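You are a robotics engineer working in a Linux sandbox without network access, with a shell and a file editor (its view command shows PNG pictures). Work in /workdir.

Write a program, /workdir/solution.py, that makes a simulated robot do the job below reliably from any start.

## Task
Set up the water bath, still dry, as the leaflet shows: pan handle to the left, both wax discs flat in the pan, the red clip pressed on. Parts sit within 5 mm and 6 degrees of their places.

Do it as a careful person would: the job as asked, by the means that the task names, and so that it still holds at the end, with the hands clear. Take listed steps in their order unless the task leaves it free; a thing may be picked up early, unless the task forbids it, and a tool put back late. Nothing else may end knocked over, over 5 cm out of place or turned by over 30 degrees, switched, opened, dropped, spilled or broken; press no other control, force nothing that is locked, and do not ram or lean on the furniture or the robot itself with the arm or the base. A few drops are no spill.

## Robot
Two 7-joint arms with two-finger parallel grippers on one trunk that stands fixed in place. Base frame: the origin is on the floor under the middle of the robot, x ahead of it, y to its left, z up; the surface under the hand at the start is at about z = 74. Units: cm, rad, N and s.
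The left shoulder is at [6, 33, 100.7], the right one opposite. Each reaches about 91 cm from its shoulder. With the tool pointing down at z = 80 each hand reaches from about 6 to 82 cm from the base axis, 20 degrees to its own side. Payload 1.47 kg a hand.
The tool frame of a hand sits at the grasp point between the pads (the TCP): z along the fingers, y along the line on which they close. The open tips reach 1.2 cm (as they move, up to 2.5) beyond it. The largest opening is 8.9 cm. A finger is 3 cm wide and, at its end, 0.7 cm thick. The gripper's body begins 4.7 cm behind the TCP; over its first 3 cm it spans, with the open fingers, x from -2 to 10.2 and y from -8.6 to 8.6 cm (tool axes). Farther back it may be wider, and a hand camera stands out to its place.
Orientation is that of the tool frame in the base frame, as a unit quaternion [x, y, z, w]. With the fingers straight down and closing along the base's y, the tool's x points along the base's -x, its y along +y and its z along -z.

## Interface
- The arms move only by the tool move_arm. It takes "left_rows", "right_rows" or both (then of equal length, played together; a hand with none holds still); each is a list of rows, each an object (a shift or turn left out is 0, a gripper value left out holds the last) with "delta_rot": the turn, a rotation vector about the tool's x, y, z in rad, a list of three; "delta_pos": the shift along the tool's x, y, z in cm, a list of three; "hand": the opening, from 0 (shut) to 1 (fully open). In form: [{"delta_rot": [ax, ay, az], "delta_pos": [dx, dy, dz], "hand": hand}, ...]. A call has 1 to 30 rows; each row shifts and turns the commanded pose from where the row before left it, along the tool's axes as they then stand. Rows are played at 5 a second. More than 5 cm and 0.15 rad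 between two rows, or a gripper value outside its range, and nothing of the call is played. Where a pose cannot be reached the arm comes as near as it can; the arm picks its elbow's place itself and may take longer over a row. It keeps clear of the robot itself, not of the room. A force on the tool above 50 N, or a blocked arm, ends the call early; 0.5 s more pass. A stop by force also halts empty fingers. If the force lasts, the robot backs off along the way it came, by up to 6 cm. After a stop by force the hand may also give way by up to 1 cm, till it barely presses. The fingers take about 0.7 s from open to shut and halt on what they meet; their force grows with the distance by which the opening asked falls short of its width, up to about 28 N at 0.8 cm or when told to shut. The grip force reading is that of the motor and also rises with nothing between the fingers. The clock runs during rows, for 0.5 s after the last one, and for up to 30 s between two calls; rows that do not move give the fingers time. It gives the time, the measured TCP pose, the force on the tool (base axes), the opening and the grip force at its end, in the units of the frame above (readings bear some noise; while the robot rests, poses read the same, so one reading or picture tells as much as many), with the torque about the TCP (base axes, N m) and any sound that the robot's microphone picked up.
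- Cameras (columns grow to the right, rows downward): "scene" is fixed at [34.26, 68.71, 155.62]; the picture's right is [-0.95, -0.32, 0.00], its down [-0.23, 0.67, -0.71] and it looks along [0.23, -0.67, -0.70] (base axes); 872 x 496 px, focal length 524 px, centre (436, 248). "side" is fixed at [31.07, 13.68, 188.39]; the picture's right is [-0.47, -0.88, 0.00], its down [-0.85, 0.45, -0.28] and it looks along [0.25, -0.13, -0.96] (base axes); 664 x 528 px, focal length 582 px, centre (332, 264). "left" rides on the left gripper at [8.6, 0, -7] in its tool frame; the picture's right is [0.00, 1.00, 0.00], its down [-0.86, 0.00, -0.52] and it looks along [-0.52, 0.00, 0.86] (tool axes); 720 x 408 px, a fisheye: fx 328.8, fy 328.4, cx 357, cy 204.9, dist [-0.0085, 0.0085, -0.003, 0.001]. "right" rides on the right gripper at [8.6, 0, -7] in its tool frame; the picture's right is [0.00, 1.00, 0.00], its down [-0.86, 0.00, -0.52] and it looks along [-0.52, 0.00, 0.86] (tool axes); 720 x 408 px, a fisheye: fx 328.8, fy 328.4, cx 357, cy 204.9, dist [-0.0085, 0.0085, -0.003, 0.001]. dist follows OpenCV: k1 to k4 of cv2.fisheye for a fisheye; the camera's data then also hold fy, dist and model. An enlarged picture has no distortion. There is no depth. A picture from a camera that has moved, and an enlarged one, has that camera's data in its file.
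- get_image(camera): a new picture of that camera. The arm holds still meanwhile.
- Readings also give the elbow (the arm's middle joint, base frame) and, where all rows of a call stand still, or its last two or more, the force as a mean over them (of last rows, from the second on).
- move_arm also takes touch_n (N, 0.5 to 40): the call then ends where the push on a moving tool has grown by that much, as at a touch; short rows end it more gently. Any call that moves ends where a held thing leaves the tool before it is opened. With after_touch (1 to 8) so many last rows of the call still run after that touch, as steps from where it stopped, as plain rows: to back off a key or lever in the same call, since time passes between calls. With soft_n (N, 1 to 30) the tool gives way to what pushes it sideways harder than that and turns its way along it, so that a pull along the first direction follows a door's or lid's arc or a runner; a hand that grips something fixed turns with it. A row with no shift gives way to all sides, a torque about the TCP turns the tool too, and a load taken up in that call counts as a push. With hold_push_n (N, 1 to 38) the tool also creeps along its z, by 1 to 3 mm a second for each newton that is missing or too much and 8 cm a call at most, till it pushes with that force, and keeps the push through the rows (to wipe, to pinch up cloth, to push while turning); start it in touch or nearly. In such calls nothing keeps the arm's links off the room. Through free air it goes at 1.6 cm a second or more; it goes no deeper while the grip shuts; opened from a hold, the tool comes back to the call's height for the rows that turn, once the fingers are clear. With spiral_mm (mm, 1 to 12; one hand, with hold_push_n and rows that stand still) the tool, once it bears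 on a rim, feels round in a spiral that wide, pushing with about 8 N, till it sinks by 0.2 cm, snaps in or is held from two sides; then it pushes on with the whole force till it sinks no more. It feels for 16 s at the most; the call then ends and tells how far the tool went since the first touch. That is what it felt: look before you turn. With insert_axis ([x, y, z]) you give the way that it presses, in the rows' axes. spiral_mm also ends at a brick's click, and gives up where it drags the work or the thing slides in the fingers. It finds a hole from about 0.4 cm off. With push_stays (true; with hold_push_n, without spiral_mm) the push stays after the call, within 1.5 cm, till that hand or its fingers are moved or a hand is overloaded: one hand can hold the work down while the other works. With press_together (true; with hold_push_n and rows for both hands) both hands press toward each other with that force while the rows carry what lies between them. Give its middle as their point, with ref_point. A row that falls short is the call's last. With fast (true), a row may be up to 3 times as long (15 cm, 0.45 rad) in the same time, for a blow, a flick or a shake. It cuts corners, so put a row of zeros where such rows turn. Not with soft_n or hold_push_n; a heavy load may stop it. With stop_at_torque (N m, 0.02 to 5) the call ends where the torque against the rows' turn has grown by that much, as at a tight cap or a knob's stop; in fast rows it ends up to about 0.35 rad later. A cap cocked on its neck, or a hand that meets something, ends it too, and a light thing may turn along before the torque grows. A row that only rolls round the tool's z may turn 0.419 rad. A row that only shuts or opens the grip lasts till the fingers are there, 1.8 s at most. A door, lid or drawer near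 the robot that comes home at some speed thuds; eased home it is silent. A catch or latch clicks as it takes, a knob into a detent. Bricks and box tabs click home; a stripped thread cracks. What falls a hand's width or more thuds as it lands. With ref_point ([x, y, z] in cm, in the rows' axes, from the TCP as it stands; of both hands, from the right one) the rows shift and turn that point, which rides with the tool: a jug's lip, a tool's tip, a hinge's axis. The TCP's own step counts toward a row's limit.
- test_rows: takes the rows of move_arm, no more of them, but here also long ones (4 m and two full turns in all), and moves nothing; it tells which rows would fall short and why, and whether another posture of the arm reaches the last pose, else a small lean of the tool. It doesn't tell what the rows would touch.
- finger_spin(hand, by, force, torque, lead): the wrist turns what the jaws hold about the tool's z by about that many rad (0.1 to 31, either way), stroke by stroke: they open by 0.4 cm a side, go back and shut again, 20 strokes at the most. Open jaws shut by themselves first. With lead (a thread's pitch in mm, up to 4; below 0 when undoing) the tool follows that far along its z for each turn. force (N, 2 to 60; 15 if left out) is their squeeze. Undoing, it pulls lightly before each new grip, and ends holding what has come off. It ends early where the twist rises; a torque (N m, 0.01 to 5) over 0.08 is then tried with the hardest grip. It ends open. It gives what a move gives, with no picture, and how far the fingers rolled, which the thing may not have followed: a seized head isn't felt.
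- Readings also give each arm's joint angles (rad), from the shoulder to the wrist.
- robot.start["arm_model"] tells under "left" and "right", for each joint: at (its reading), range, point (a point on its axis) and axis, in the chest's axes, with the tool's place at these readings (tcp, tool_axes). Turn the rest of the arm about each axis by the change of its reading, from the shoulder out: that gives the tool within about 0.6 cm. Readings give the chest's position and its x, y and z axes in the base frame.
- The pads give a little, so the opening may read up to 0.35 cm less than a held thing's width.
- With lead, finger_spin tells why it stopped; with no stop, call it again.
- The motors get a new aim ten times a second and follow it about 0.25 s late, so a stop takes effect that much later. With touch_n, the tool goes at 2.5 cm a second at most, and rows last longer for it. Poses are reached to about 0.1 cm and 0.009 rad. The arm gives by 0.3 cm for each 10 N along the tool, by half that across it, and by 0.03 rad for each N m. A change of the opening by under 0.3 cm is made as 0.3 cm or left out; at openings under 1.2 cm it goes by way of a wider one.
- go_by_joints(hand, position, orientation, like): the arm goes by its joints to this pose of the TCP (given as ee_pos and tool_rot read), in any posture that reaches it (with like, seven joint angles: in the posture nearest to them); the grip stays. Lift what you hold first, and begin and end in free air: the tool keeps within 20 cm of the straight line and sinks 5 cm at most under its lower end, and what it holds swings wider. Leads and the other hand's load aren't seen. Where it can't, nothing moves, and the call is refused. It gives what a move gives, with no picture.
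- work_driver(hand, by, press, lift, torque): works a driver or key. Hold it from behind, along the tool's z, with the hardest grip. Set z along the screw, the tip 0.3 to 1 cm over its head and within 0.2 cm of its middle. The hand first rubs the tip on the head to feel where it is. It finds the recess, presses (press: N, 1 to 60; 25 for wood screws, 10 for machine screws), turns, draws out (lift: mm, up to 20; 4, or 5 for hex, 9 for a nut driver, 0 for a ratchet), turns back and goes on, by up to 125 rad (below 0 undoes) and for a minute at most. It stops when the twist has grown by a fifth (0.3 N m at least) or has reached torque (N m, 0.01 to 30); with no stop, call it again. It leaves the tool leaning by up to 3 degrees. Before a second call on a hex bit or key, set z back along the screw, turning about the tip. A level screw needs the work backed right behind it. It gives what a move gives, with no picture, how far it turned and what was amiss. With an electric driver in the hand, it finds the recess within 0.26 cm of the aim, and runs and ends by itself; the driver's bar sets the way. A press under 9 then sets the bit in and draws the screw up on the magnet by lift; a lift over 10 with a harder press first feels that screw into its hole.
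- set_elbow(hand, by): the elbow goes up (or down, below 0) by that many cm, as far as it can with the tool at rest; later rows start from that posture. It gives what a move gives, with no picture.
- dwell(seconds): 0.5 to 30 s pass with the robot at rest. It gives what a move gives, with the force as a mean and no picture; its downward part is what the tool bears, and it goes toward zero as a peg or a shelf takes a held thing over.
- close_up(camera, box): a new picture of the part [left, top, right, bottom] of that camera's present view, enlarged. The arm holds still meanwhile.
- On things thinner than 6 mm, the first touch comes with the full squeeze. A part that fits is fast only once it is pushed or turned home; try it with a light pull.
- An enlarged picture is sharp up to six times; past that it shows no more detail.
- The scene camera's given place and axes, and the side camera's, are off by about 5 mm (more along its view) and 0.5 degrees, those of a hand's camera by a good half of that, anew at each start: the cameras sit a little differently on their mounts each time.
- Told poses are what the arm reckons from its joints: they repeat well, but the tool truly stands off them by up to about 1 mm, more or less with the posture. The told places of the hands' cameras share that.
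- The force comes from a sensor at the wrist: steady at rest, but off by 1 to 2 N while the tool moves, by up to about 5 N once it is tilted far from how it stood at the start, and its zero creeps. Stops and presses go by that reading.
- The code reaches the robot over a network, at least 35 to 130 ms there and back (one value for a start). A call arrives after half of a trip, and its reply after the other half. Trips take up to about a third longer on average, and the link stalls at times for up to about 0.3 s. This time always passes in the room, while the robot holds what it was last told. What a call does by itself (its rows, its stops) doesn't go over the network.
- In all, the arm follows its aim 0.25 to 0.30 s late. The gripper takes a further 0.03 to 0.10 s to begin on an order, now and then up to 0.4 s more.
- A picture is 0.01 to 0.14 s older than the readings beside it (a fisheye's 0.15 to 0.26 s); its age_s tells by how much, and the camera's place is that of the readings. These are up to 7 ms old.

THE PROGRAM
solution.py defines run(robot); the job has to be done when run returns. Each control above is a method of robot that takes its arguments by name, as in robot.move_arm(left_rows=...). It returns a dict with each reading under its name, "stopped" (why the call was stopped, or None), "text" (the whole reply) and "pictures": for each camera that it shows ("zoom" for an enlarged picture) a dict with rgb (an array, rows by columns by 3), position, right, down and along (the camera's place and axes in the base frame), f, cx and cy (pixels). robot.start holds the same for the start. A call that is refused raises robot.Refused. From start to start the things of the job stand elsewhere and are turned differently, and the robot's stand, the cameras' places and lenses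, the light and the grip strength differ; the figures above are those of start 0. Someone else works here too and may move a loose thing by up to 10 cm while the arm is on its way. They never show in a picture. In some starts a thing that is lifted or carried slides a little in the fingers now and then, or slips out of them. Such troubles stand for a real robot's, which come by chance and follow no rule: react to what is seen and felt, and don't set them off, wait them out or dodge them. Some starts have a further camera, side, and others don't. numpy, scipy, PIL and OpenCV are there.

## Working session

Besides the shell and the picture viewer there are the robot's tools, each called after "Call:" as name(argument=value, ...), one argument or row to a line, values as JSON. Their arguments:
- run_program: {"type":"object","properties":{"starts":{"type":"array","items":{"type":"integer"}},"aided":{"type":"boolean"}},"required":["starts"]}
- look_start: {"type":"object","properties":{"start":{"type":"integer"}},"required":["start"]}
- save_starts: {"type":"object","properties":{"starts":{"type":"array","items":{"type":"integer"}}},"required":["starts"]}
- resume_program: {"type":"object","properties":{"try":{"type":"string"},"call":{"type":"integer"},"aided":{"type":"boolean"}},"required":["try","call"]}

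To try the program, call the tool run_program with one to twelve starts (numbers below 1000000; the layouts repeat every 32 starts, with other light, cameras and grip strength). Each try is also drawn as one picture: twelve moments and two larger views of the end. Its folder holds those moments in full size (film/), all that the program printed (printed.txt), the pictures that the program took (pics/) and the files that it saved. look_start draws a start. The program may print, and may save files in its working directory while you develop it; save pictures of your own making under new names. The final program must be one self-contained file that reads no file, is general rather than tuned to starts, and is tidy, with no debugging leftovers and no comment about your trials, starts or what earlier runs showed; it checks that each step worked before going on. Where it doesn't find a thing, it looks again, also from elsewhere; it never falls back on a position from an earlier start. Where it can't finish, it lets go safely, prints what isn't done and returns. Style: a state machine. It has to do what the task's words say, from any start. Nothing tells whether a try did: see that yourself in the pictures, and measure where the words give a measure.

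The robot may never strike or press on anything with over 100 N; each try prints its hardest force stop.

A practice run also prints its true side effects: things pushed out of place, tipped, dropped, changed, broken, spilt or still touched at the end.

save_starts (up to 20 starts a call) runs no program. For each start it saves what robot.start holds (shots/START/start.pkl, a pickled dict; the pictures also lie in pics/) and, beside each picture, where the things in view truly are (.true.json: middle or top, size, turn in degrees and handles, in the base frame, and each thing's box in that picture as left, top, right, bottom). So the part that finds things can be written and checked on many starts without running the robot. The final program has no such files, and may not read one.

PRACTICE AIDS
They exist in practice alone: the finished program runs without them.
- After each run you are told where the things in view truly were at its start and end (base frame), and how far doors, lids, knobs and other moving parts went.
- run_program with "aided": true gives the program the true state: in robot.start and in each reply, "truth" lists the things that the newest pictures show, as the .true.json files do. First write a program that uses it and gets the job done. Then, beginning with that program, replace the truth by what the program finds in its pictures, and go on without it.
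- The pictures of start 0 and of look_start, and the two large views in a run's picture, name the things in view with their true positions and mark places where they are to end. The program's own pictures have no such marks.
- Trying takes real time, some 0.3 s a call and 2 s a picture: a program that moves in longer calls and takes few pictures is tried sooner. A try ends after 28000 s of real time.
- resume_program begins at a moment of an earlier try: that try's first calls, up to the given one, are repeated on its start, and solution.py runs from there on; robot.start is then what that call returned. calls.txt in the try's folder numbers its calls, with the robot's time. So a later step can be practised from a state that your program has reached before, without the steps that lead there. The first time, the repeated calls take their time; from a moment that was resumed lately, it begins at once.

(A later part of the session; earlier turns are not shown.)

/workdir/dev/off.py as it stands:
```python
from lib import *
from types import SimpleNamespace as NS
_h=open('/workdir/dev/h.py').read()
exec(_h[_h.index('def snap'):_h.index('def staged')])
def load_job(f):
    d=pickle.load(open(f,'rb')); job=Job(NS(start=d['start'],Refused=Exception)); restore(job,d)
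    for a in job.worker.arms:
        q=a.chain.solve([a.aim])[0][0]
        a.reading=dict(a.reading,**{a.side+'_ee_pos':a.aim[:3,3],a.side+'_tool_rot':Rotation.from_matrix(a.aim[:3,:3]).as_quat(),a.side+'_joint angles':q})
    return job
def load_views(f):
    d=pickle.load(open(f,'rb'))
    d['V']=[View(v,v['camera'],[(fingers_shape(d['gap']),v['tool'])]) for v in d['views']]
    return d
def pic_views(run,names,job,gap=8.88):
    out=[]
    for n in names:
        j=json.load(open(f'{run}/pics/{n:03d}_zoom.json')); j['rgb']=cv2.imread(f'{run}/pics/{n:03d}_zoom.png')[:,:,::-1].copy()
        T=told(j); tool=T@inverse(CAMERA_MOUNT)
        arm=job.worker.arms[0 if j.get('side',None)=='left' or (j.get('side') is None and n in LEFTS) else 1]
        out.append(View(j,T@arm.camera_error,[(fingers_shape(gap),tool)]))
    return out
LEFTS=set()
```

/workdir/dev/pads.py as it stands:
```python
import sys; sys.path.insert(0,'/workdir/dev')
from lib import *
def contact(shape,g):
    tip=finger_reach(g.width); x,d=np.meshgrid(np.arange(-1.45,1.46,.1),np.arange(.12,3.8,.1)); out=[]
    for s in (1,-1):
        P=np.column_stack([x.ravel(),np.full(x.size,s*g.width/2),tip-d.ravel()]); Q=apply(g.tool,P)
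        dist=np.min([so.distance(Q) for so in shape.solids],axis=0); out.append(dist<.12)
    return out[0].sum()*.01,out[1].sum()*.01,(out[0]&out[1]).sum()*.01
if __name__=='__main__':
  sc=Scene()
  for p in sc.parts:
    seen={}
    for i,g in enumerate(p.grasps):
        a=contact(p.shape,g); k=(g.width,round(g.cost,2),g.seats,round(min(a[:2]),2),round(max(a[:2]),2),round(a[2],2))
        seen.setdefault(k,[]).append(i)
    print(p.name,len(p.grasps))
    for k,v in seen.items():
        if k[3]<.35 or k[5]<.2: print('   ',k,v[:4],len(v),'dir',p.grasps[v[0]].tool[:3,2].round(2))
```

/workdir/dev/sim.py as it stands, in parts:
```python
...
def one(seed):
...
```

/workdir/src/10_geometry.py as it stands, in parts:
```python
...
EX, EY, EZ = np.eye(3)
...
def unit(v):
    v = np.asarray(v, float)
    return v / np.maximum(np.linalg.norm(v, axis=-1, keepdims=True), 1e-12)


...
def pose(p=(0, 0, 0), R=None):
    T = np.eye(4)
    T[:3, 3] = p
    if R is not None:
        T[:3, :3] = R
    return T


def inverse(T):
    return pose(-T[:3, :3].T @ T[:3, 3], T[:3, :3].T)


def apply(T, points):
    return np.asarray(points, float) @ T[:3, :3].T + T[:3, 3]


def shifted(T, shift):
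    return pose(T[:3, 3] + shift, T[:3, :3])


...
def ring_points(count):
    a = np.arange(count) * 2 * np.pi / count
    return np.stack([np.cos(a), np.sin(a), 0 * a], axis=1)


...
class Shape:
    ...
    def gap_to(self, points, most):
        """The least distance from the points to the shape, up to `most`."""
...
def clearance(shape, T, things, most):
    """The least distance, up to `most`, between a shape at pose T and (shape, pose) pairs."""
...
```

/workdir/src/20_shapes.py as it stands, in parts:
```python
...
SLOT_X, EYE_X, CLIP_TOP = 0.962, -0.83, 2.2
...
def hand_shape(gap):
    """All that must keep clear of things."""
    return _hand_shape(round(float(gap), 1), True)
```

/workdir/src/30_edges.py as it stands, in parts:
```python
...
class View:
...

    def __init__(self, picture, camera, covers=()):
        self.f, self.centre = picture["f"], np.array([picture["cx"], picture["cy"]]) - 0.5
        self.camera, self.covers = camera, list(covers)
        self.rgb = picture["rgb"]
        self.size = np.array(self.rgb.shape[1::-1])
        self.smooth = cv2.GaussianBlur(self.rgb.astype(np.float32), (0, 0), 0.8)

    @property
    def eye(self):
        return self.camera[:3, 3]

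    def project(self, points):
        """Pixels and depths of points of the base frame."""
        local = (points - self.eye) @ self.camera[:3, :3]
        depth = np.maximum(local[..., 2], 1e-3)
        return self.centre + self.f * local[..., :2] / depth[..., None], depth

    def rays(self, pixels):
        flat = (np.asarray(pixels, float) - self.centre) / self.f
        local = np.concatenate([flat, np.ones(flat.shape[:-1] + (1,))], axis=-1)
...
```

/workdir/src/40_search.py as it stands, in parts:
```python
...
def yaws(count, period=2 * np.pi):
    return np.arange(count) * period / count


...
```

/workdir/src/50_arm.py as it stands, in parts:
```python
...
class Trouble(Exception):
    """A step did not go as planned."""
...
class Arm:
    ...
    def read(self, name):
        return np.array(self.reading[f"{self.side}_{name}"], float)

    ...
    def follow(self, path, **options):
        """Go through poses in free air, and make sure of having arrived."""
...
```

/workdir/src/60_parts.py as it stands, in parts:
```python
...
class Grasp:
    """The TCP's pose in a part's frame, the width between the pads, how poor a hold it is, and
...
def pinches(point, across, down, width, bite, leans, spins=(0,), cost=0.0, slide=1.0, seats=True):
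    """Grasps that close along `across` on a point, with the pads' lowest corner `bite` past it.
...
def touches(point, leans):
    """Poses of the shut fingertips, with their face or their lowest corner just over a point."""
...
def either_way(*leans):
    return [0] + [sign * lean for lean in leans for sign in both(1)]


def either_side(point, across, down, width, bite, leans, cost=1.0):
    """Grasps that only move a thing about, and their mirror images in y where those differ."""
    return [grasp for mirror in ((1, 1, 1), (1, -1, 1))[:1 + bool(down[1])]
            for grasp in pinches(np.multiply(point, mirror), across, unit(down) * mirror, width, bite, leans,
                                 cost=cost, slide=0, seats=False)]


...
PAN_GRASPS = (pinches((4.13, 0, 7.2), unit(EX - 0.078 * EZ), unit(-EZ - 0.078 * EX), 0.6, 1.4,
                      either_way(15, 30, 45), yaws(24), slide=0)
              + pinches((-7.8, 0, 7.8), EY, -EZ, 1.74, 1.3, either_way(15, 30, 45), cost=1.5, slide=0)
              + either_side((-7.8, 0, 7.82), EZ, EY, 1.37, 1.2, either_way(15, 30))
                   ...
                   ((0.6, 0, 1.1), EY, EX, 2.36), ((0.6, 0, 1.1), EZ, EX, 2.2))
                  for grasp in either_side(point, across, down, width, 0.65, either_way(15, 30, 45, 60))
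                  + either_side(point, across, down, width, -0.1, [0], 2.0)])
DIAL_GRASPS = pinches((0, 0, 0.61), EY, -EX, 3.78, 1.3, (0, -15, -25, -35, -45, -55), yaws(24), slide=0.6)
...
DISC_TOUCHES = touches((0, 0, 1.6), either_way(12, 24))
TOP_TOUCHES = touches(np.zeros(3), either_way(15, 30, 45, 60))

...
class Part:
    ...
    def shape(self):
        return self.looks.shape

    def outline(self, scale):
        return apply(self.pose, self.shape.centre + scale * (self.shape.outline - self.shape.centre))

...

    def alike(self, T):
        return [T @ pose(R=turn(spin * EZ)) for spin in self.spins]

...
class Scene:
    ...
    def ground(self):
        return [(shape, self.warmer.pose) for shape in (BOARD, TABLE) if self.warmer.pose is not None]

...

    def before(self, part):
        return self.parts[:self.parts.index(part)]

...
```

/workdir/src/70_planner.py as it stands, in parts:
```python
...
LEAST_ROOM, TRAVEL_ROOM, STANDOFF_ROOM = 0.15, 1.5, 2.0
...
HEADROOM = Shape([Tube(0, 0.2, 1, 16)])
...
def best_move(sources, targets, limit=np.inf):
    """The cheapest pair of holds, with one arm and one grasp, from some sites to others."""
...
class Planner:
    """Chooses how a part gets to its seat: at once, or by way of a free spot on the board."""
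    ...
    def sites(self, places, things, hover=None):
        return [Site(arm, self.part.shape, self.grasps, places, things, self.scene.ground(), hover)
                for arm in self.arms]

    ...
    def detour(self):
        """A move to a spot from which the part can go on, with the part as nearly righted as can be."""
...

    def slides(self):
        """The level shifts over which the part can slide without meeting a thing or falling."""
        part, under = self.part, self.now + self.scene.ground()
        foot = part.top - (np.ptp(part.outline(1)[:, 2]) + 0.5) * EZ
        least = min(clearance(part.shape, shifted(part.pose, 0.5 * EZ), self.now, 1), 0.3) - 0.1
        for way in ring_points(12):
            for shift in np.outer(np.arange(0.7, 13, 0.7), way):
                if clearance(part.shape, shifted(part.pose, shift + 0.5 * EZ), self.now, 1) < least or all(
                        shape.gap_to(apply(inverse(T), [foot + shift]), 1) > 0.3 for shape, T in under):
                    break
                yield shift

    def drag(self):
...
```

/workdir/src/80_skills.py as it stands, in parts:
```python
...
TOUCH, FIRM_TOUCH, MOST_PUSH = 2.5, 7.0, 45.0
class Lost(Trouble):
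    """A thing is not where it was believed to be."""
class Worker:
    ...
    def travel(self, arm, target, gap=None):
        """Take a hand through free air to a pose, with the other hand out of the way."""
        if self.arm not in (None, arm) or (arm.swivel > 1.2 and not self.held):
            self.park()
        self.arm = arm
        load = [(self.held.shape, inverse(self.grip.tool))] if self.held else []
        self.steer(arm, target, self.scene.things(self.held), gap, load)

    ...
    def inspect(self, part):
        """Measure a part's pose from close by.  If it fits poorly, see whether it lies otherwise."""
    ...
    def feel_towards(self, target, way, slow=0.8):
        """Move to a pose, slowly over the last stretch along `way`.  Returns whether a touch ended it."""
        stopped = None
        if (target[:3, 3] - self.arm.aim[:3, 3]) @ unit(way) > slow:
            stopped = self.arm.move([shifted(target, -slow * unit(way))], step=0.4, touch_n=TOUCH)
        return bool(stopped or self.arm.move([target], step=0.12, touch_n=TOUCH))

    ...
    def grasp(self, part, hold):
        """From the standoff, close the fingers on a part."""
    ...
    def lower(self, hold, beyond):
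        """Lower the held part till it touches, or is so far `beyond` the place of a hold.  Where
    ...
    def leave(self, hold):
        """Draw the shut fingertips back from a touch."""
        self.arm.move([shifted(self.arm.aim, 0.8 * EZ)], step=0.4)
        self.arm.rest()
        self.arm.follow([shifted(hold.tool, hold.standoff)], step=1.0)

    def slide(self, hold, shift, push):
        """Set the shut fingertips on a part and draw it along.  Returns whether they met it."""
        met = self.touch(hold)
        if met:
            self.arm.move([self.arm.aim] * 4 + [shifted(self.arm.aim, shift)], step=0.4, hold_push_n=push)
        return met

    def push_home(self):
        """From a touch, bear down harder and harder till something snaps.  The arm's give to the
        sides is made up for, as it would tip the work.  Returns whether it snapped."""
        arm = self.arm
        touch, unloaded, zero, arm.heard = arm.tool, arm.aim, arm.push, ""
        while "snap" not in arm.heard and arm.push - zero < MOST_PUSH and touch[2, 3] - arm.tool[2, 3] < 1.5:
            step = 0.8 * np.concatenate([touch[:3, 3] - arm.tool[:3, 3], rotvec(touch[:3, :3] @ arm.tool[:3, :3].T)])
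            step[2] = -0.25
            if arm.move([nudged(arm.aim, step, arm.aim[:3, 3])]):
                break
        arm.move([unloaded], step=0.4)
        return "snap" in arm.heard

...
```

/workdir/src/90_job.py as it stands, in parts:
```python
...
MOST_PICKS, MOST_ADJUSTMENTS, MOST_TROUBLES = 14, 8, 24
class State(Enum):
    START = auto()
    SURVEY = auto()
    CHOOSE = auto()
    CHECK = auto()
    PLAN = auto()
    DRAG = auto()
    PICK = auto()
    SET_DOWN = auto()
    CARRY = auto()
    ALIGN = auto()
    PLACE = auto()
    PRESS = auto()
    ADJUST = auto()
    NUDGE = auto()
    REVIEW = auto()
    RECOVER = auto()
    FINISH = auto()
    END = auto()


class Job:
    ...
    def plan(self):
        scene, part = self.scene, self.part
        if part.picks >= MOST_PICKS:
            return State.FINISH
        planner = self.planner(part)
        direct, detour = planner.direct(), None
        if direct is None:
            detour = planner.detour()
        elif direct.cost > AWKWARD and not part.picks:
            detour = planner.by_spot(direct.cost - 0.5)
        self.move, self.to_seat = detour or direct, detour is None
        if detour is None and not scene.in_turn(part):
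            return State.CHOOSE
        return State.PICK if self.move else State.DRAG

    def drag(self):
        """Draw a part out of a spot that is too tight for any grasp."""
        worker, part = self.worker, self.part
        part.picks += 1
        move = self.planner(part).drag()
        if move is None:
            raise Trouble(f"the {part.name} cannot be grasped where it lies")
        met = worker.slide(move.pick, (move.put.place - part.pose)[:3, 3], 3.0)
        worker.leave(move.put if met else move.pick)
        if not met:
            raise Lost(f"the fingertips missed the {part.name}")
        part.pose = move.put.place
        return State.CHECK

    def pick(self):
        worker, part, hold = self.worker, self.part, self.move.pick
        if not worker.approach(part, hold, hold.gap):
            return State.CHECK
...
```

```bash
cd /workdir && grep -c DRAG runs/04*/dev.txt | grep -v ":0"; for r in $(grep -l DRAG runs/04*/dev.txt | grep -v 042_start64); do echo $r; grep -A4 "DRAG" $r | grep -E "DRAG|inspect|!!" | cut -c1-150; done; sed -n '/PICK pan/,/CARRY pan/p' runs/042_start66/dev.txt | cut -c1-170 | head -70
```

```text
runs/040_start44/dev.txt:1
runs/042_start64/dev.txt:11
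runs/042_start67/dev.txt:1
runs/040_start44/dev.txt
#310 t576 w647 cpu74 DRAG lower wax disc
  !! Trouble('the lower wax disc cannot be grasped where it lies') [(array([ 0.26,  0.6 ,  0.29,  1.24,  0.12,  1.18, -1.12]), array([63.01, -1.52, 98
runs/042_start67/dev.txt
#411 t780 w955 cpu117 DRAG clip
  #425 inspect clip 0.74 [0.75 0.74] 414 d [-0.76  0.34  0.04 -0.35  0.23 -8.51] at [65.78 -2.24 88.83] tilt 90.0 hd -136.1
#243 t435 w501 cpu54 PICK pan
  #246 glance pan 0.84 [0.84] 460 d [ 0.04 -0.01 -0.    0.    0.    0.  ] at [ 59.7  -21.92  75.35] tilt 0.0 hd 7.5
  !! Lost('the fingers missed the pan') [(array([-0.06,  0.48,  0.14,  1.62,  0.24,  1.08, -1.48]), array([ 64.09, -24.42,  89.63]))]
#252 t452 w514 cpu54 RECOVER pan
#253 t455 w516 cpu54 SURVEY pan
  leaf True cal [(np.True_, array([-0.22,  0.15,  0.67, -0.01,  0.11,  0.37])), (np.True_, array([ 0.31, -0.02,  0.36, -0.05,  0.06, -0.34]))] []
#272 t480 w550 cpu59 REVIEW pan
  #280 inspect collar 0.86 [0.89 0.83] 545 d [ 0.1  -0.01 -0.07  0.    0.    0.  ] at [67.93  8.04 86.38] tilt 0.0 hd 90.1
#280 t498 w565 cpu59 CHOOSE pan
#280 t498 w575 cpu63 CHECK pan
  #289 inspect pan 0.81 [0.82 0.8 ] 1102 d [-0.1   0.02  0.02  0.    0.    0.17] at [ 59.62 -21.89  75.34] tilt 0.0 hd 8.0
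#289 t522 w592 cpu64 PLAN pan
  plan True 1.3 r w0.6 g2.2 c0.7 sl16 at[ 63.86 -21.65  83.84] cam97 -> r w0.6 g2.2 c0.4 sl16 at[67.61  3.81 91.58] cam-1
#289 t522 w593 cpu66 PICK pan
  #292 glance pan 0.83 [0.83] 466 d [ 0.03 -0.02 -0.   -0.    0.    0.08] at [ 59.66 -21.91  75.34] tilt 0.0 hd 8.1
  !! Lost('the fingers missed the pan') [(array([-0.19,  0.57,  0.35,  1.46,  0.08,  1.23, -1.62]), array([ 64.72, -23.5 ,  91.07]))]
#298 t541 w608 cpu66 RECOVER pan
#299 t544 w610 cpu66 SURVEY pan
  leaf True cal [(np.True_, array([-0.22,  0.15,  0.67, -0.01,  0.11,  0.37])), (np.True_, array([ 0.31, -0.02,  0.36, -0.05,  0.06, -0.34]))] []
#318 t570 w638 cpu70 REVIEW pan
  #326 inspect collar 0.85 [0.88 0.83] 544 d [-0.   -0.01  0.01 -0.   -0.   -0.04] at [67.93  8.04 86.39] tilt 0.0 hd 90.1
#326 t587 w651 cpu71 CHOOSE pan
#326 t587 w655 cpu74 CHECK pan
  #334 inspect pan 0.81 [0.83 0.8 ] 1100 d [-0.09 -0.03  0.04  0.    0.    0.16] at [ 59.42 -22.04  75.37] tilt 0.0 hd 8.7
#334 t609 w671 cpu75 PLAN pan
  plan True 1.4 r w0.6 g2.2 c0.7 sl16 at[ 63.59 -22.86  83.87] cam-98 -> r w0.6 g2.2 c0.4 sl16 at[66.52  4.03 91.59] cam164
#334 t609 w673 cpu77 PICK pan
  #337 glance pan 0.73 [0.73] 521 d [ 0.05  0.08 -0.    0.    0.    0.11] at [ 59.47 -21.97  75.37] tilt 0.0 hd 8.8
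  !! Lost('the fingers missed the pan') [(array([-0.01,  0.48,  0.08,  1.62,  0.27,  1.09,  1.62]), array([ 63.92, -24.37,  89.65]))]
#343 t625 w686 cpu77 RECOVER pan
#344 t629 w688 cpu77 SURVEY pan
  leaf True cal [(np.True_, array([-0.22,  0.15,  0.67, -0.01,  0.11,  0.37])), (np.True_, array([ 0.31, -0.02,  0.36, -0.05,  0.06, -0.34]))] []
#363 t654 w715 cpu82 REVIEW pan
  #371 inspect collar 0.82 [0.84 0.8 ] 544 d [ 0.01  0.02 -0.04  0.    0.    0.04] at [67.94  8.05 86.35] tilt 0.0 hd 90.1
#371 t671 w728 cpu82 CHOOSE pan
#371 t671 w732 cpu86 CHECK pan
  #379 inspect pan 0.78 [0.8  0.76] 1101 d [-0.1   0.01  0.01  0.    0.    0.18] at [ 59.32 -21.96  75.33] tilt 0.0 hd 8.8
#379 t694 w749 cpu87 PLAN pan
  plan True 1.3 r w0.6 g2.2 c0.5 sl16 at[ 63.14 -23.81  83.84] cam68 -> r w0.6 g2.2 c0.6 sl16 at[65.54  4.55 91.56] cam-31
#379 t694 w752 cpu89 PICK pan
  #382 glance pan 0.83 [0.83] 453 d [ 0.   -0.02 -0.    0.    0.   -0.03] at [ 59.32 -21.97  75.33] tilt 0.0 hd 8.8
  #389 measure_grip pan 0.8 [0.8] 435 d [-0.03 -0.2   0.01 -1.3   0.16  1.72] at [ 59.12 -23.64  81.19] tilt 1.0 hd 11.0
#389 t712 w770 cpu90 CARRY pan
```

```bash
cd /workdir && cat dev/simdrop.py; cat dev/why.py | head -40; cat dev/x_drop.py
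```

```text
# planner-only simulation of dropped parts:  simdrop.py PART first last [rmax]
import sys; sys.path.insert(0,'/workdir/dev')
from sim import *
NAMES=dict(pot=0,trivet=1,collar=2,pan=3,lower=4,upper=5,clip=6,therm=7)
def stances(sc,p):
    if p is sc.clip: return [np.eye(3)]+CLIP_FALLS
    if p is sc.thermometer: return [turn(90*DEG*EY)]*4+[turn(np.pi*EY)]
    if p in sc.discs: return [np.eye(3)]*6+[turn(90*DEG*EY)]
    if p is sc.pan: return [np.eye(3),turn(33*DEG*-EY),turn(86*DEG*EX)@turn(20*DEG*EZ),turn(-86*DEG*EX)@turn(-20*DEG*EZ)]
    return [np.eye(3)]
def dropped(name,seed,rmax):
    job=layout(seed,1.5); sc=job.scene; rng=np.random.default_rng(seed+1000); p=sc.parts[NAMES[name]]; W=sc.warmer.pose
    for q in sc.before(p): q.pose=sc.seat(q); q.placed=True
    job.snapped=p is sc.thermometer; job.foreseen=set(sc.parts); p.picks=1
    for q in sc.after(p):
        if q.shape.radius<5: q.pose=None
    under=sc.things(p)+sc.ground()
    while True:
        S=stances(sc,p); k=rng.integers(len(S)); R=turn(rng.uniform(0,7)*EZ)@S[k]; a=rng.uniform(0,2*np.pi); c=rng.uniform(0,rmax)*np.array([np.cos(a),np.sin(a),0])
        T=W@pose(c-R@p.shape.centre*[1,1,0]+(19-(p.shape.outline@R[2]).min())*EZ,R)
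        while T[2,3]>70:
            g=clearance(p.shape,T,under,3)
            if g<0.03: break
            T=shifted(T,-g*EZ)
        foot=apply(T,p.shape.centre); foot[2]=apply(T,p.shape.outline)[:,2].min()-0.1
        if T[2,3]>72 and min(s.gap_to(apply(inverse(P),foot[None]),1) for s,P in under)<0: break
    p.pose=T; job.part=p
    return job,f'st{k} r{np.linalg.norm(c):.1f} at{c[:2].round(1)} h{foot[2]+.1-W[2,3]:.1f}'
def onedrop(arg):
    name,seed,rmax=arg; job,desc=dropped(name,seed,rmax); sc=job.scene; p=job.part; log=[]; t=time.time(); state=State.CHECK
    job.robot=NS(Refused=ZeroDivisionError)
    while state not in(State.END,State.FINISH,State.PLACE,State.ALIGN) and not p.placed:
        try:
            new=getattr(job,state.name.lower())()
            if state is State.PLAN and new is State.PICK: log.append(f"{'' if job.to_seat else 'via'}{job.move.cost:.1f}")
            if new.name=='DRAG': log.append('drag')
            state=new
        except Trouble as e:
            log.append(f'!! {state.name} {e}'); pickle.dump(dict(snap(job),state=state.name,start=job.worker.arms[0].robot.start),open(f'tmp/drop_{name}{seed}.pkl','wb')); break
        except Exception: log.append('!! '+traceback.format_exc()[-120:].replace('\n',' ')); break
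    if state is State.FINISH: log.append('!! gave up')
    return f'{name} {seed} {time.time()-t:.0f}s {desc} '+' '.join(log)
if __name__=='__main__':
    from multiprocessing import Pool
    seeds=[int(x) for x in sys.argv[2].split(',') if x] if ',' in sys.argv[2] else range(int(sys.argv[2]),int(sys.argv[3]))
    with Pool(os.cpu_count(),maxtasksperchild=1) as P:
        for l in P.imap_unordered(onedrop,[(sys.argv[1],s,float(sys.argv[4]) if len(sys.argv)>4 else 24) for s in seeds]): print(l,flush=True)
# why.py state.pkl : which source holds exist
import sys; sys.path.insert(0,'/workdir/dev')
from off import *
for f in sys.argv[1:]:
    job=load_job(f); sc=job.scene; p=job.part; pl=job.planner(p); W=inverse(sc.warmer.pose)
    print(f,p.name,'at',apply(W@p.pose,p.shape.centre).round(1),'up',p.pose[2,:3].round(2),'sunk',round(clearance(p.shape,p.pose,pl.now,0),2))
    for s in pl.sources:
        c=s.least_costs(range(len(s.grasps))); idx=np.flatnonzero(np.isfinite(c))
        g=np.array([clearance(hand_shape(s.grasps[i].width),p.pose@s.grasps[i].tool,s.ground,1)>=0.1 for i in idx],bool)
        r=np.array([clearance(hand_shape(s.grasps[i].width),p.pose@s.grasps[i].tool,s.things,1) for i in idx])
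        ok=[i for i in idx if s.hold(i)]
        print('  ',s.arm.side,'reach',len(idx),'ground',sum(g),'shut',int(np.sum((r>=.15)&g)),'best room',r[g].max().round(2) if any(g) else None,'holds',len(ok))
def setup(job):
    """let some parts fall on purpose, early in their carry"""
    w,sc=job.worker,job.scene; rng=np.random.default_rng(int(abs(ROBOT.start['right_ee_pos'][0]*1000+ROBOT.start['left_ee_pos'][1]*77+START['pictures']['left']['f']*1e4))+OPT.get('seed',0))
    weights=np.array(OPT.get('weights',[1,1,1,2,1,1,4,3]),float)
    faults={sc.parts[k]:rng.uniform(3,OPT.get('most',28)) for k in rng.choice(8,OPT.get('faults',2),replace=False,p=weights/weights.sum())}
    D('  * FAULTS',[(p.name[:5],round(l)) for p,l in faults.items()]); plain=Arm.move
    def move(a,targets,*x,**k):
        p=w.held
        if p in faults and a is w.arm and job.to_seat and not p.placed and 'touch_n' not in k:
            last,done=a.aim,[]
            for T in targets:
                d=separation(last,T)[0]
                if d>faults[p]:
                    plain(a,done+[blend(last,T,faults.pop(p)/d)],*x,**k); a.set_gap(a.gap+1.2); a.set_gap(max(w.grip.width-1,0))
                    D('  * DROP',p.name[:5],(inverse(sc.warmer.pose)@a.tool@inverse(w.grip.tool))[:3,3].round(0)); return 'let it fall'
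                faults[p]-=d; last=T; done.append(T)
        return plain(a,targets,*x,**k)
    Arm.move=move
```

```bash
cd /workdir && python3 - <<'EOF'
import sys; sys.path.insert(0,'dev'); from ed import sub
sub('60','''def either_side(point, across, down, width, bite, leans, cost=1.0):''','''def either_side(point, across, down, width, bite, leans, cost=1.0, slide=0.0):''')
sub('60','''                                 cost=cost, slide=0, seats=False)]''','''                                 cost=cost, slide=slide, seats=False)]''')
sub('60','''either_way(15, 30, 45), yaws(24), slide=0)
              + pinches((-7.8''','''either_way(15, 30, 45), yaws(24)[2:-1], slide=0)
              + pinches((-7.8''')
sub('60','''either_side(point, across, down, width, 0.65, either_way(15, 30, 45, 60))
''','''either_side(point, across, down, width, 0.65, either_way(15, 30, 45, 60), slide=0.7)
''')
sub('60','''TOP_TOUCHES = touches(''','''SIDE_TOUCHES = touches(''')
sub('70','''    def drag(self):
        """Fingertips on top of the part, before and after they draw it to more room; or None."""
        part = self.part

        def worth(shift):
            return clearance(HEADROOM, pose(part.top + shift), self.now, 9) - 0.15 * np.linalg.norm(shift)

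        tips = [Grasp(inverse(part.pose) @ shifted(tip.tool, part.top), 0, tip.cost) for tip in TOP_TOUCHES]
        planner = Planner(self.scene, self.arms, part, tips)
        sources, least = planner.sites([part.pose], self.now, 1.0), worth(np.zeros(3)) + 0.2
        for shift in sorted(self.slides(), key=worth, reverse=True)[:24]:
            move = worth(shift) > least and best_move(sources, planner.sites([shifted(part.pose, shift)], self.now, 1.0))
            if move and all(clearance(hand_shape(0), shifted(move.pick.tool, share * shift), self.now, 1) > LEAST_ROOM
                            for share in np.linspace(0, 1, 8)):
                return move
        return None
''','''    def tips_behind(self, way):
        """Grasps that put the shut fingertips just behind the part, for a push along `way`."""
        part, tips = self.part, []
        for point, tip in itertools.product((part.foot, part.top - 1.2 * EZ), SIDE_TOUCHES):
            tool, room = shifted(tip.tool, point), -1.0
            while room < 0.2:
                tool = shifted(tool, (room - 0.3) * way)
                room = max(clearance(hand_shape(0.7), tool, [(part.shape, part.pose)], 1), -0.3)
            tips.append(Grasp(inverse(part.pose) @ tool, 0, tip.cost + tool[2, 3] - tip.tool[2, 3] - part.foot[2]))
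        return tips

    def shove(self):
        """Fingertips beside the part, before and after they push it to more room; or None."""
        part = self.part

        def worth(shift):
            return clearance(HEADROOM, pose(part.top + shift), self.now, 9) - 0.15 * np.linalg.norm(shift)

        bests = [max(shifts, key=worth) for shifts in map(self.slides, ring_points(12)) if shifts]
        for shift in sorted(bests, key=worth, reverse=True):
            if worth(shift) < worth(np.zeros(3)) + 0.2:
                break
            planner = Planner(self.scene, self.arms, part, self.tips_behind(unit(shift)))
            move = best_move(*[planner.sites([shifted(part.pose, share * shift)], self.now, 1.0) for share in (0, 1)])
            if move and all(clearance(hand_shape(0), shifted(move.pick.tool, share * shift), self.now, 1) > LEAST_ROOM
                            for share in np.linspace(0, 1, 8)):
                return move
        return None
''')
sub('70','''    def slides(self):
        """The level shifts over which the part can slide without meeting a thing or falling."""
        part, under = self.part, self.now + self.scene.ground()
        foot = part.top - (np.ptp(part.outline(1)[:, 2]) + 0.5) * EZ
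        least = min(clearance(part.shape, shifted(part.pose, 0.5 * EZ), self.now, 1), 0.3) - 0.1
        for way in ring_points(12):
            for shift in np.outer(np.arange(0.7, 13, 0.7), way):
                if clearance(part.shape, shifted(part.pose, shift + 0.5 * EZ), self.now, 1) < least or all(
                        shape.gap_to(apply(inverse(T), [foot + shift]), 1) > 0.3 for shape, T in under):
                    break
                yield shift
''','''    def slides(self, way):
        """The shifts along a level way over which the part can slide without meeting a thing or falling."""
        part, under = self.part, self.now + self.scene.ground()
        least = min(clearance(part.shape, shifted(part.pose, 0.5 * EZ), self.now, 1), 0.3) - 0.1

        def free(shift):
            below = [part.foot + shift - 0.5 * EZ]
            return (clearance(part.shape, shifted(part.pose, shift + 0.5 * EZ), self.now, 1) >= least
                    and any(shape.gap_to(apply(inverse(T), below), 1) <= 0.3 for shape, T in under))

        return list(itertools.takewhile(free, np.outer(np.arange(0.7, 13, 0.7), way)))
''')
sub('60','''    def alike(self, T):''','''    @property
    def foot(self):
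        return self.top - np.ptp(self.outline(1)[:, 2]) * EZ

    def alike(self, T):''')
sub('80','''    def push_home(self):''','''    def shove(self, move):
        """Set the shut fingertips down beside a part and push it along.  Returns by what shift."""
        hold, arm = move.pick, move.pick.arm
        shift = (move.put.place - hold.place)[:3, 3]
        self.travel(arm, shifted(hold.tool, hold.standoff), 0)
        if not self.feel_towards(hold.tool, -hold.standoff):
            arm.move([shifted(move.put.tool, 0.4 * unit(shift))], step=0.4, touch_n=FIRM_TOUCH)
        arm.move([shifted(arm.aim, -0.4 * unit(shift))])
        done = unit(shift) * max((arm.tool - hold.tool)[:3, 3] @ unit(shift), 0)
        arm.follow([shifted(arm.aim, move.put.standoff if np.any(done) else hold.standoff)], step=1.0)
        return done

    def push_home(self):''')
sub('90','''    DRAG = auto()
''','''    CLEAR = auto()
    SHOVE = auto()
''')
sub('90','''State.PICK if self.move else State.DRAG''','''State.PICK if self.move else State.CLEAR''')
sub('90','''    def drag(self):
        """Draw a part out of a spot that is too tight for any grasp."""
        worker, part = self.worker, self.part
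        part.picks += 1
        move = self.planner(part).drag()
        if move is None:
            raise Trouble(f"the {part.name} cannot be grasped where it lies")
        met = worker.slide(move.pick, (move.put.place - part.pose)[:3, 3], 3.0)
        worker.leave(move.put if met else move.pick)
        if not met:
            raise Lost(f"the fingertips missed the {part.name}")
        part.pose = move.put.place
        return State.CHECK
''','''    def clear(self):
        """Set aside a loose neighbour of a part that cannot be grasped."""
        for other in self.scene.neighbours(self.part):
            self.worker.inspect(other)
            move = self.planner(other).detour()
            if move and other.picks < MOST_PICKS / 2:
                self.part, self.move, self.to_seat = other, move, False
                return State.PICK
        return State.SHOVE

    def shove(self):
        """Push a part out of a spot that is too tight for any grasp."""
        part = self.part
        part.picks += 1
        move = self.planner(part).shove()
        if move is None:
            raise Trouble(f"the {part.name} cannot be grasped where it lies")
        part.pose = shifted(part.pose, self.worker.shove(move))
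        return State.CHECK
''')
sub('60','''    def before(self, part):''','''    def neighbours(self, part):
        """The loose parts that lie close to one."""
        return [other for other in self.parts if not (other is part or other.placed or other.pose is None)
                and clearance(part.shape, part.pose, [(other.shape, other.pose)], 2.5) < 2.5]

    def before(self, part):''')
s=open('dev/simdrop.py').read()
s=s.replace("if new.name=='DRAG': log.append('drag')","if new.name in('SHOVE','CLEAR'): log.append(new.name.lower())")
open('dev/simdrop.py','w').write(s)
EOF
python3 dev/pads.py | sed -n '/^clip/,$p'; cat dev/sim.py | head -70
```

```text
clip 218
    (2.36, 2.6, False, np.float64(0.25), np.float64(0.25), np.float64(0.25)) [46, 47, 48, 49] 4 dir [ 0.5   0.   -0.87]
    (3.28, 2.0, False, np.float64(0.12), np.float64(2.86), np.float64(0.12)) [156, 157] 2 dir [0. 0. 1.]
thermometer 912
# planner-only simulation on synthetic layouts:  sim.py first last
import os; os.environ['OMP_NUM_THREADS']=os.environ['OPENBLAS_NUM_THREADS']='1'
import sys,time,glob,traceback; sys.path.insert(0,'/workdir/dev')
from off import *
import lib
cv2.setNumThreads(1)
BASES=[sorted(glob.glob(d+'/s*_CHOOSE.pkl'))[0] for d in ['runs/030_start0','runs/030_start3','runs/036_start1','runs/036_start2','runs/036_start4','runs/036_start6','runs/036_start7','runs/036_start8']]
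def setr(a,T,gap=None):
    q=a.chain.solve([T],[a.joints])[0][0]; q[2]*=0.5
    a.reading=dict(a.reading,**{a.side+'_ee_pos':T[:3,3],a.side+'_tool_rot':Rotation.from_matrix(T[:3,:3]).as_quat(),a.side+'_joint angles':q}); a.aim=T
    if gap is not None: a.reading[a.side+'_finger_gap']=gap
def move(a,targets,step=0,turn_step=0,gap=None,**o):
    for T in targets: setr(a,T,gap)
Arm.move=move; Arm.set_gap=lambda a,g:setr(a,a.aim,g); Arm.squeeze=lambda a,w:(setr(a,a.aim,w),True)[1]
Arm.rest=Arm.raise_elbow=lambda a:None
def gbj(a,T): setr(a,T); a.reading[a.side+'_joint angles']=a.chain.solve([T])[0][0]
Arm.go_by_joints=gbj; Arm.look=lambda a,p=None:NS(eye=(a.tool@CAMERA_MOUNT)[:3,3])
Part.fit=lambda s,starts,*a,**k:Fit(starts[0],1.0,100,[1.0]); Part.settled=lambda s,f,*a:f
Worker.glance=lambda s,p:0.0
def mg(s): s.held.pose=s.arm.tool@inverse(s.grip.tool)
Worker.measure_grip=mg; Worker.push_home=lambda s:True; Worker.survey=lambda s,thorough:None
def ft(s,target,way,slow=.8):
    if s.held:
        T=target@inverse(s.grip.tool); target=shifted(target,(s.scene.board_level-apply(T,s.held.shape.outline)[:,2].min())*EZ)
    s.arm.move([target]); return slow>1
Worker.feel_towards=ft
def low(s,hold,beyond): s.arm.move([shifted(hold.tool,max(-beyond,0)*EZ)])
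Worker.lower=low
def layout(seed,tight=0.6):
    rng=np.random.default_rng(seed); job=load_job(BASES[seed%len(BASES)]); sc=job.scene; W=sc.warmer.pose
    small=[sc.thermometer,sc.clip,*sc.discs]
    for p in small: p.pose=None
    for p in [sc.pot,sc.trivet,sc.collar,sc.pan]+small:
        old=p.pose
        while True:
            R=turn(rng.uniform(0,7)*EZ)@p.looks.stances[0]
            if p in small: a=rng.uniform(0,2*np.pi); c=rng.uniform(13.5,21)*np.array([np.cos(a),np.sin(a),0])
            else: c=apply(inverse(W)@old,p.shape.centre)*[1,1,0]+rng.uniform(-3,3,3)*[1,1,0]
            T=W@pose(c-R@p.shape.centre*[1,1,0]-(p.shape.outline@R[2]).min()*EZ,R)
            if -17<c[1]<14.5 and clearance(p.shape,T,sc.things(p),4)>(tight if p in small else 1.5): p.pose=T; break
    return job
def one(seed):
    job=layout(seed); sc=job.scene; W=inverse(sc.warmer.pose); log=[]; t=time.time(); state=State.CHOOSE; first={p:apply(W@p.pose,p.shape.centre) for p in sc.parts}
    job.robot=NS(Refused=ZeroDivisionError)
    while state not in(State.END,State.FINISH):
        try:
            new=getattr(job,state.name.lower())()
            if state is State.PLAN and new is State.PICK and (not job.to_seat or job.move.cost>3): log.append(f"{'' if job.to_seat else 'via '}{job.part.name[:5]}:{job.move.cost:.1f}")
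            state=new
        except Trouble as e:
            log.append(f'!! {state.name} {job.part.name} {e} @{first[job.part][:2].round(1)}'); pickle.dump(dict(snap(job),state=state.name,start=job.worker.arms[0].robot.start),open(f'tmp/sim{seed}.pkl','wb')); break
        except Exception: log.append(traceback.format_exc()[-120:].replace('\n',' ')); break
    else: job.worker.park()
    return f'{seed} {time.time()-t:.0f}s '+' '.join(log)
if __name__=='__main__':
    from multiprocessing import Pool
    seeds=range(int(sys.argv[1]),int(sys.argv[2])) if len(sys.argv)==3 else [int(x) for x in sys.argv[1].split(',')]
    with Pool(os.cpu_count(),maxtasksperchild=1) as P:
        for l in P.imap_unordered(one,seeds): print(l,flush=True)
```

```bash
cd /workdir && sed -i 's/    s.arm.move(\[target\]); return slow>1/    s.arm.move([target]); return slow>1 and not(s.held is None and slow<1)/' dev/sim.py && timeout 570 python3 dev/simdrop.py clip 0 60 18 | cut -c1-200 | grep -E "shove|clear|!!" 
```

```text
clip 1 7s st5 r15.4 at[ 5.9 14.3] h0.0 clear shove clear shove !! SHOVE the clip cannot be grasped where it lies
clip 5 10s st2 r11.5 at[-2.7 11.2] h-0.0 clear shove !! SHOVE the clip cannot be grasped where it lies
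clip 7 13s st4 r14.7 at[14.2  3.9] h-0.0 clear shove via1.0 via1.8 0.2
clip 15 12s st3 r1.7 at[-1.1 -1.3] h11.3 clear shove !! SHOVE the clip cannot be grasped where it lies
clip 34 8s st5 r1.6 at[1.  1.2] h11.4 clear shove !! SHOVE the clip cannot be grasped where it lies
clip 47 9s st0 r10.3 at[-4.9  9. ] h0.0 clear shove !! SHOVE the clip cannot be grasped where it lies
clip 50 8s st2 r1.5 at[ 1.5 -0. ] h11.3 clear shove !! SHOVE the clip cannot be grasped where it lies
clip 53 14s st4 r14.4 at[ 8.1 11.9] h0.0 clear shove clear shove clear shove !! SHOVE the clip cannot be grasped where it lies
```

```bash
cd /workdir && for d in runs/03[6-9]_* runs/04[01]_*; do if ! grep -q FAULTS $d/dev.txt 2>/dev/null; then echo "$d: $(grep -E '^[a-z_]+: |^Not done|^The water' $d/printed.txt | tr '\n' ';' | cut -c1-260)"; fi; done; python3 dev/why.py tmp/drop_clip{1,5,15,34,47,50,53}.pkl
```

```text
runs/036_start1: pick: the pan is not where it was;press: the clip did not snap on;press: the clip did not snap on;plan: the thermometer cannot be grasped where it lies;Not done: the thermometer is not in place;
runs/036_start2: plan: the thermometer cannot be grasped where it lies;check: the thermometer is not where it was;review: the upper wax disc is not where it was;adjust: the fingers met something on their way to the pan;Not done: the pan is not within its tolerance; the lower w
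runs/036_start4: set_down: the left arm stopped: stopped in row 5 (left hand): the held thing left the tool; the commanded pose is now the measured one;set_down: the left arm stopped: stopped in row 7 (left hand): the held thing left the tool; the commanded pose is now the mea
runs/036_start6: pick: the fingers missed the pan;choose: the pan is not in sight;choose: the pan is not in sight;choose: the pan is not in sight;Not done: the pan is not in place; the lower wax disc is not in place; the upper wax disc is not in place; the clip is not in place
runs/036_start7: The water bath is set up.;
runs/036_start8: check: the pan is not where it was;The water bath is set up.;
runs/037_start2: The water bath is set up.;
runs/038_start6: plan: the thermometer cannot be grasped where it lies;plan: the thermometer cannot be grasped where it lies;plan: the thermometer cannot be grasped where it lies;plan: the thermometer cannot be grasped where it lies;Not done: the thermometer is not in place;
runs/039_start10: The water bath is set up.;
runs/039_start11: pick: the right arm stopped in row 6 (right hand): the held thing left the tool; the commanded pose is now the measured one;The water bath is set up.;
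runs/039_start12: pick: the pan is not where it was;The water bath is set up.;
runs/039_start13: nudge: the right hand finds no free way;nudge: the right hand finds no free way;Not done: the lower wax disc is not within its tolerance;
runs/039_start14: The water bath is set up.;
runs/039_start15: align: the left hand cannot look at the thermometer;align: the left hand cannot look at the thermometer;The water bath is set up.;
runs/039_start16: set_down: there is no place to set the thermometer down;recover: there is no place to set the thermometer down;recover: there is no place to set the thermometer down;recover: there is no place to set the thermometer down;recover: there is no place to set the t
runs/039_start17: The water bath is set up.;
runs/039_start18: pick: the right arm stopped in row 6 (right hand): the held thing left the tool; the commanded pose is now the measured one;pick: the right arm stopped in row 6 (right hand): the held thing left the tool; the commanded pose is now the measured one;carry: the r
runs/039_start19: pick: the fingers met something on their way to the thermometer;carry: the right arm stopped in row 7 (right hand): the held thing left the tool; the commanded pose is now the measured one;pick: the right arm stopped in row 8 (right hand): the held thing left 
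runs/039_start20: pick: the collar is not where it was;place: the clip catches on its way down;The water bath is set up.;
runs/039_start9: pick: the right arm stopped in row 6 (right hand): the held thing left the tool; the commanded pose is now the measured one;carry: the right arm stopped in row 6 (right hand): the held thing left the tool; the commanded pose is now the measured one;plan: the c
runs/040_start13: The water bath is set up.;
runs/040_start15: pick: the upper wax disc is not where it was;place: the clip catches on its way down;
runs/040_start16: pick: the right arm stopped in row 6 (right hand): the held thing left the tool; the commanded pose is now the measured one;check: the thermometer is not where it was;
runs/040_start18: The water bath is set up.;
runs/040_start19: place: the clip catches on its way down;The water bath is set up.;
runs/040_start37: The water bath is set up.;
runs/040_start41: pick: the fingers met something on their way to the thermometer;The water bath is set up.;
runs/040_start43: place: the pan sits badly in the fingers;The water bath is set up.;
runs/040_start44: pick: the right arm stopped in row 9 (right hand): the held thing left the tool; the commanded pose is now the measured one;drag: the lower wax disc cannot be grasped where it lies;The water bath is set up.;
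runs/040_start50: The water bath is set up.;
runs/040_start52: place: the pan sits badly in the fingers;Not done: the upper wax disc is not within its tolerance;
runs/040_start9: pick: the lower wax disc is not where it was;place: the pan sits badly in the fingers;carry: the clip is not where it was;choose: the thermometer is not in sight;choose: the thermometer is not in sight;choose: the thermometer is not in sight;choose: the thermo
runs/041_start42: 
runs/041_start46: The water bath is set up.;
runs/041_start49: 
tmp/drop_clip1.pkl clip at [ 5.2 14.3  0.9] up [0.47 0.   0.88] sunk 0
   left reach 5 ground 1 shut 0 best room -0.13 holds 0
   right reach 16 ground 0 shut 0 best room None holds 0
tmp/drop_clip5.pkl clip at [-2.7 11.2  1.2] up [ 0. -1. -0.] sunk 0
   left reach 24 ground 14 shut 0 best room -0.44 holds 0
   right reach 0 ground 0 shut 0 best room None holds 0
tmp/drop_clip15.pkl clip at [-1.1 -1.3 12.4] up [ 0.  0. -1.] sunk 0
   left reach 40 ground 40 shut 0 best room -0.18 holds 0
   right reach 30 ground 30 shut 0 best room -0.18 holds 0
tmp/drop_clip34.pkl clip at [ 1.   1.2 12.2] up [0.47 0.   0.88] sunk 0
   left reach 52 ground 52 shut 0 best room -0.16 holds 0
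   right reach 13 ground 13 shut 0 best room -0.18 holds 0
tmp/drop_clip47.pkl clip at [-4.9  9.   1.1] up [ 0. -0.  1.] sunk 0
   left reach 20 ground 19 shut 0 best room -0.8 holds 0
   right reach 34 ground 18 shut 0 best room -2.91 holds 0
tmp/drop_clip50.pkl clip at [ 1.5 -0.  12.5] up [ 0. -1. -0.] sunk 0
   left reach 46 ground 46 shut 0 best room 0.04 holds 0
   right reach 7 ground 7 shut 0 best room -0.06 holds 0
tmp/drop_clip53.pkl clip at [ 5.1 14.2  1.6] up [-1. -0.  0.] sunk 0
   left reach 12 ground 5 shut 0 best room -1.89 holds 0
   right reach 2 ground 0 shut 0 best room None holds 0
```

```bash
cd /workdir && for d in runs/03[0-9]_* runs/04[0-2]_*; do awk -v d=$d '/^#[0-9]+ t/{st=$5" "$6" "$7} /!!.*(left the tool|slipped out|not seen in the fingers|sits badly)/{m=$0; sub(/.*array\(\[/,"",m); print d, st, substr($0,6,45), m}' $d/dev.txt 2>/dev/null; done | cut -c1-160
```

```text
runs/030_start0 CARRY pot  Trouble('the left arm stopped: stopped in row 61.55, 23.39, 86.47]))]
runs/036_start4 SET_DOWN lower wax Trouble('the left arm stopped: stopped in row 62.84, 17.55, 82.46]))]
runs/036_start4 SET_DOWN lower wax Trouble('the left arm stopped: stopped in row 61.31, 18.18, 82.58]))]
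runs/036_start4 PICK clip  Trouble('the clip is not seen in the fingers'  60.96, -12.54,  83.18]))]
runs/039_start11 PICK collar  Trouble('the right arm stopped in row 6 (righ  71.85, -22.63,  82.46]))]
runs/039_start18 PICK collar  Trouble('the right arm stopped in row 6 (righ  67.09, -32.01,  82.07]))]
runs/039_start18 PICK clip  Trouble('the right arm stopped in row 6 (righ  54.89, -18.32,  83.23]))]
runs/039_start18 CARRY clip  Trouble('the right arm stopped in row 4 (righ  54.76, -20.31,  85.32]))]
runs/039_start18 SET_DOWN clip  Trouble('the left arm stopped in row 3 (left   46.18, -23.31,  82.6 ]))]
runs/039_start19 CARRY collar  Trouble('the right arm stopped in row 7 (righ  66.51, -18.57,  90.27]))]
runs/039_start19 PICK pan  Trouble('the right arm stopped in row 8 (righ  53.75, -22.65,  91.93]))]
runs/039_start9 PICK collar  Trouble('the right arm stopped in row 6 (righ  71.79, -24.22,  82.62]))]
runs/039_start9 CARRY clip  Trouble('the right arm stopped in row 6 (righ 63.34, -6.18, 94.91]))]
runs/040_start16 PICK collar  Trouble('the right arm stopped in row 6 (righ  63.84, -22.57,  82.55]))]
runs/040_start43 PLACE pan  Trouble('the pan sits badly in the fingers')  58.81,  1.  , 92.54]))]
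runs/040_start44 PICK thermometer  Trouble('the right arm stopped in row 9 (righ  64.49, -22.78,  84.06]))]
runs/040_start52 PLACE pan  Trouble('the pan sits badly in the fingers')  58.88, 10.74, 92.52]))]
runs/040_start9 PLACE pan  Trouble('the pan sits badly in the fingers')  59.11,  1.68, 92.51]))]
runs/040_start9 PICK thermometer  Trouble('the right arm stopped in row 7 (righ  62.43, -26.54,  85.32]))]
runs/042_start65 SET_DOWN clip  Trouble('the right arm stopped in row 8 (righ  68.28, -12.77,  84.16]))]
runs/042_start65 PICK trivet  Trouble('the left arm stopped in row 6 (left  55.44, 35.39, 81.8 ]))]
runs/042_start65 CARRY clip  Trouble('the left arm stopped in row 18 (left 57.05, -4.28, 87.57]))]
runs/042_start66 PICK collar  Trouble('the right arm stopped in row 7 (righ  70.86, -24.81,  83.88]))]
runs/042_start66 PICK clip  Trouble('the right arm stopped in row 7 (righ 56.9 , -4.41, 84.25]))]
runs/042_start70 PICK clip  Trouble('the right arm stopped in row 10 (rig 58.2 ,  2.49, 86.22]))]
```

```bash
cd /workdir && python3 - <<'EOF'
import sys; sys.path.insert(0,'dev'); from ed import sub
sub('60','''                  + either_side(point, across, down, width, -0.1, [0], 2.0)])
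''','''                  + either_side(point, across, down, width, -0.1, [0], 2.0)]
               + [grasp for point, across, down, width in (
                   ((-1.45, 0, 1.6), EY, -EZ, 1.6), ((-1.45, 0, 1.6), EY, EZ, 1.6), ((-0.9, 0, 1.6), EY, EX, 1.6),
                   ((-1.45, 0, 1.6), EZ, EY, 1.2), ((-0.9, 0, 1.6), EZ, EX, 1.2),
                   ((SLOT_X, 0, 0.6), EX, EZ, 1.38), ((SLOT_X, 0, -0.7), EX, EY, 1.38))
                  for grasp in either_side(point, across, down, width, 0.1, [0], 2.5)])
''')
EOF
python3 dev/pads.py | sed -n '/^clip/,$p';  timeout 570 python3 dev/simdrop.py clip 100 130 2.5 | cut -c1-200
```

```text
clip 236
    (2.36, 2.6, False, np.float64(0.25), np.float64(0.25), np.float64(0.25)) [46, 47, 48, 49] 4 dir [ 0.5   0.   -0.87]
    (3.28, 2.0, False, np.float64(0.12), np.float64(2.86), np.float64(0.12)) [156, 157] 2 dir [0. 0. 1.]
thermometer 912
clip 101 8s st1 r2.2 at[ 0.9 -2.1] h11.3 via4.4 via2.4 0.5
clip 100 10s st2 r0.0 at[-0. -0.] h11.3 via3.0 via1.8 0.2
clip 102 9s st2 r0.8 at[ 0.3 -0.7] h11.3 via4.3 via1.9 0.0
clip 103 10s st2 r0.4 at[-0.4 -0.2] h11.3 via2.2 via2.0 0.2
clip 104 9s st5 r1.9 at[-1.  -1.5] h11.3 clear shove !! SHOVE the clip cannot be grasped where it lies
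clip 105 9s st5 r1.0 at[-1.   0.1] h11.4 clear shove !! SHOVE the clip cannot be grasped where it lies
clip 106 8s st1 r1.0 at[0.4 0.9] h11.3 via4.3 via1.8 0.1
clip 107 7s st4 r1.6 at[0.8 1.4] h11.3 clear shove !! SHOVE the clip cannot be grasped where it lies
clip 108 3s st5 r1.7 at[0.6 1.6] h11.3 via3.4 1.0
clip 109 9s st3 r1.9 at[1.8 0.4] h11.3 clear shove !! SHOVE the clip cannot be grasped where it lies
clip 110 11s st4 r0.0 at[-0. -0.] h11.3 via1.7 via2.1 0.0
clip 111 10s st5 r1.7 at[-1.6  0.2] h11.3 clear shove !! SHOVE the clip cannot be grasped where it lies
clip 112 11s st1 r1.4 at[ 0.9 -1.1] h11.3 clear shove !! SHOVE the clip cannot be grasped where it lies
clip 114 4s st0 r0.5 at[-0.1 -0.5] h11.3 via4.2 0.5
clip 113 10s st4 r1.7 at[ 1.4 -1. ] h11.3 clear shove !! SHOVE the clip cannot be grasped where it lies
clip 115 2s st0 r0.0 at[-0.  0.] h11.3 3.1
clip 117 7s st4 r0.7 at[0.2 0.7] h11.3 via3.1 via2.5 0.6
clip 118 1s st5 r0.0 at[0. 0.] h11.3 1.3
clip 119 1s st5 r0.2 at[ 0.2 -0.1] h11.3 1.7
clip 116 13s st3 r1.9 at[-1.8  0.4] h11.3 via2.9 via2.4 via2.0 0.2
clip 121 9s st1 r1.1 at[ 1.  -0.2] h11.3 clear shove !! SHOVE the clip cannot be grasped where it lies
clip 120 18s st1 r0.2 at[-0.2  0. ] h11.3 via3.0 via3.8 via1.8 0.0
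clip 122 10s st4 r0.2 at[-0.  -0.2] h11.3 via2.1 via1.8 0.1
clip 123 7s st1 r1.2 at[0.7 0.9] h11.3 clear shove !! SHOVE the clip cannot be grasped where it lies
clip 124 4s st5 r1.2 at[1.2 0.3] h11.3 via3.4 1.0
clip 125 9s st3 r2.2 at[-1.8 -1.3] h11.3 clear shove !! SHOVE the clip cannot be grasped where it lies
clip 127 2s st0 r1.4 at[1.2 0.6] h11.3 1.7
clip 126 13s st1 r1.8 at[-1.5 -1. ] h11.3 via4.7 via4.6 via1.8 0.9
clip 128 11s st3 r0.1 at[0. 0.] h11.3 via2.4 via2.3 via2.0 0.0
clip 129 11s st5 r2.1 at[-2.1 -0.2] h11.3 clear shove !! SHOVE the clip cannot be grasped where it lies
```

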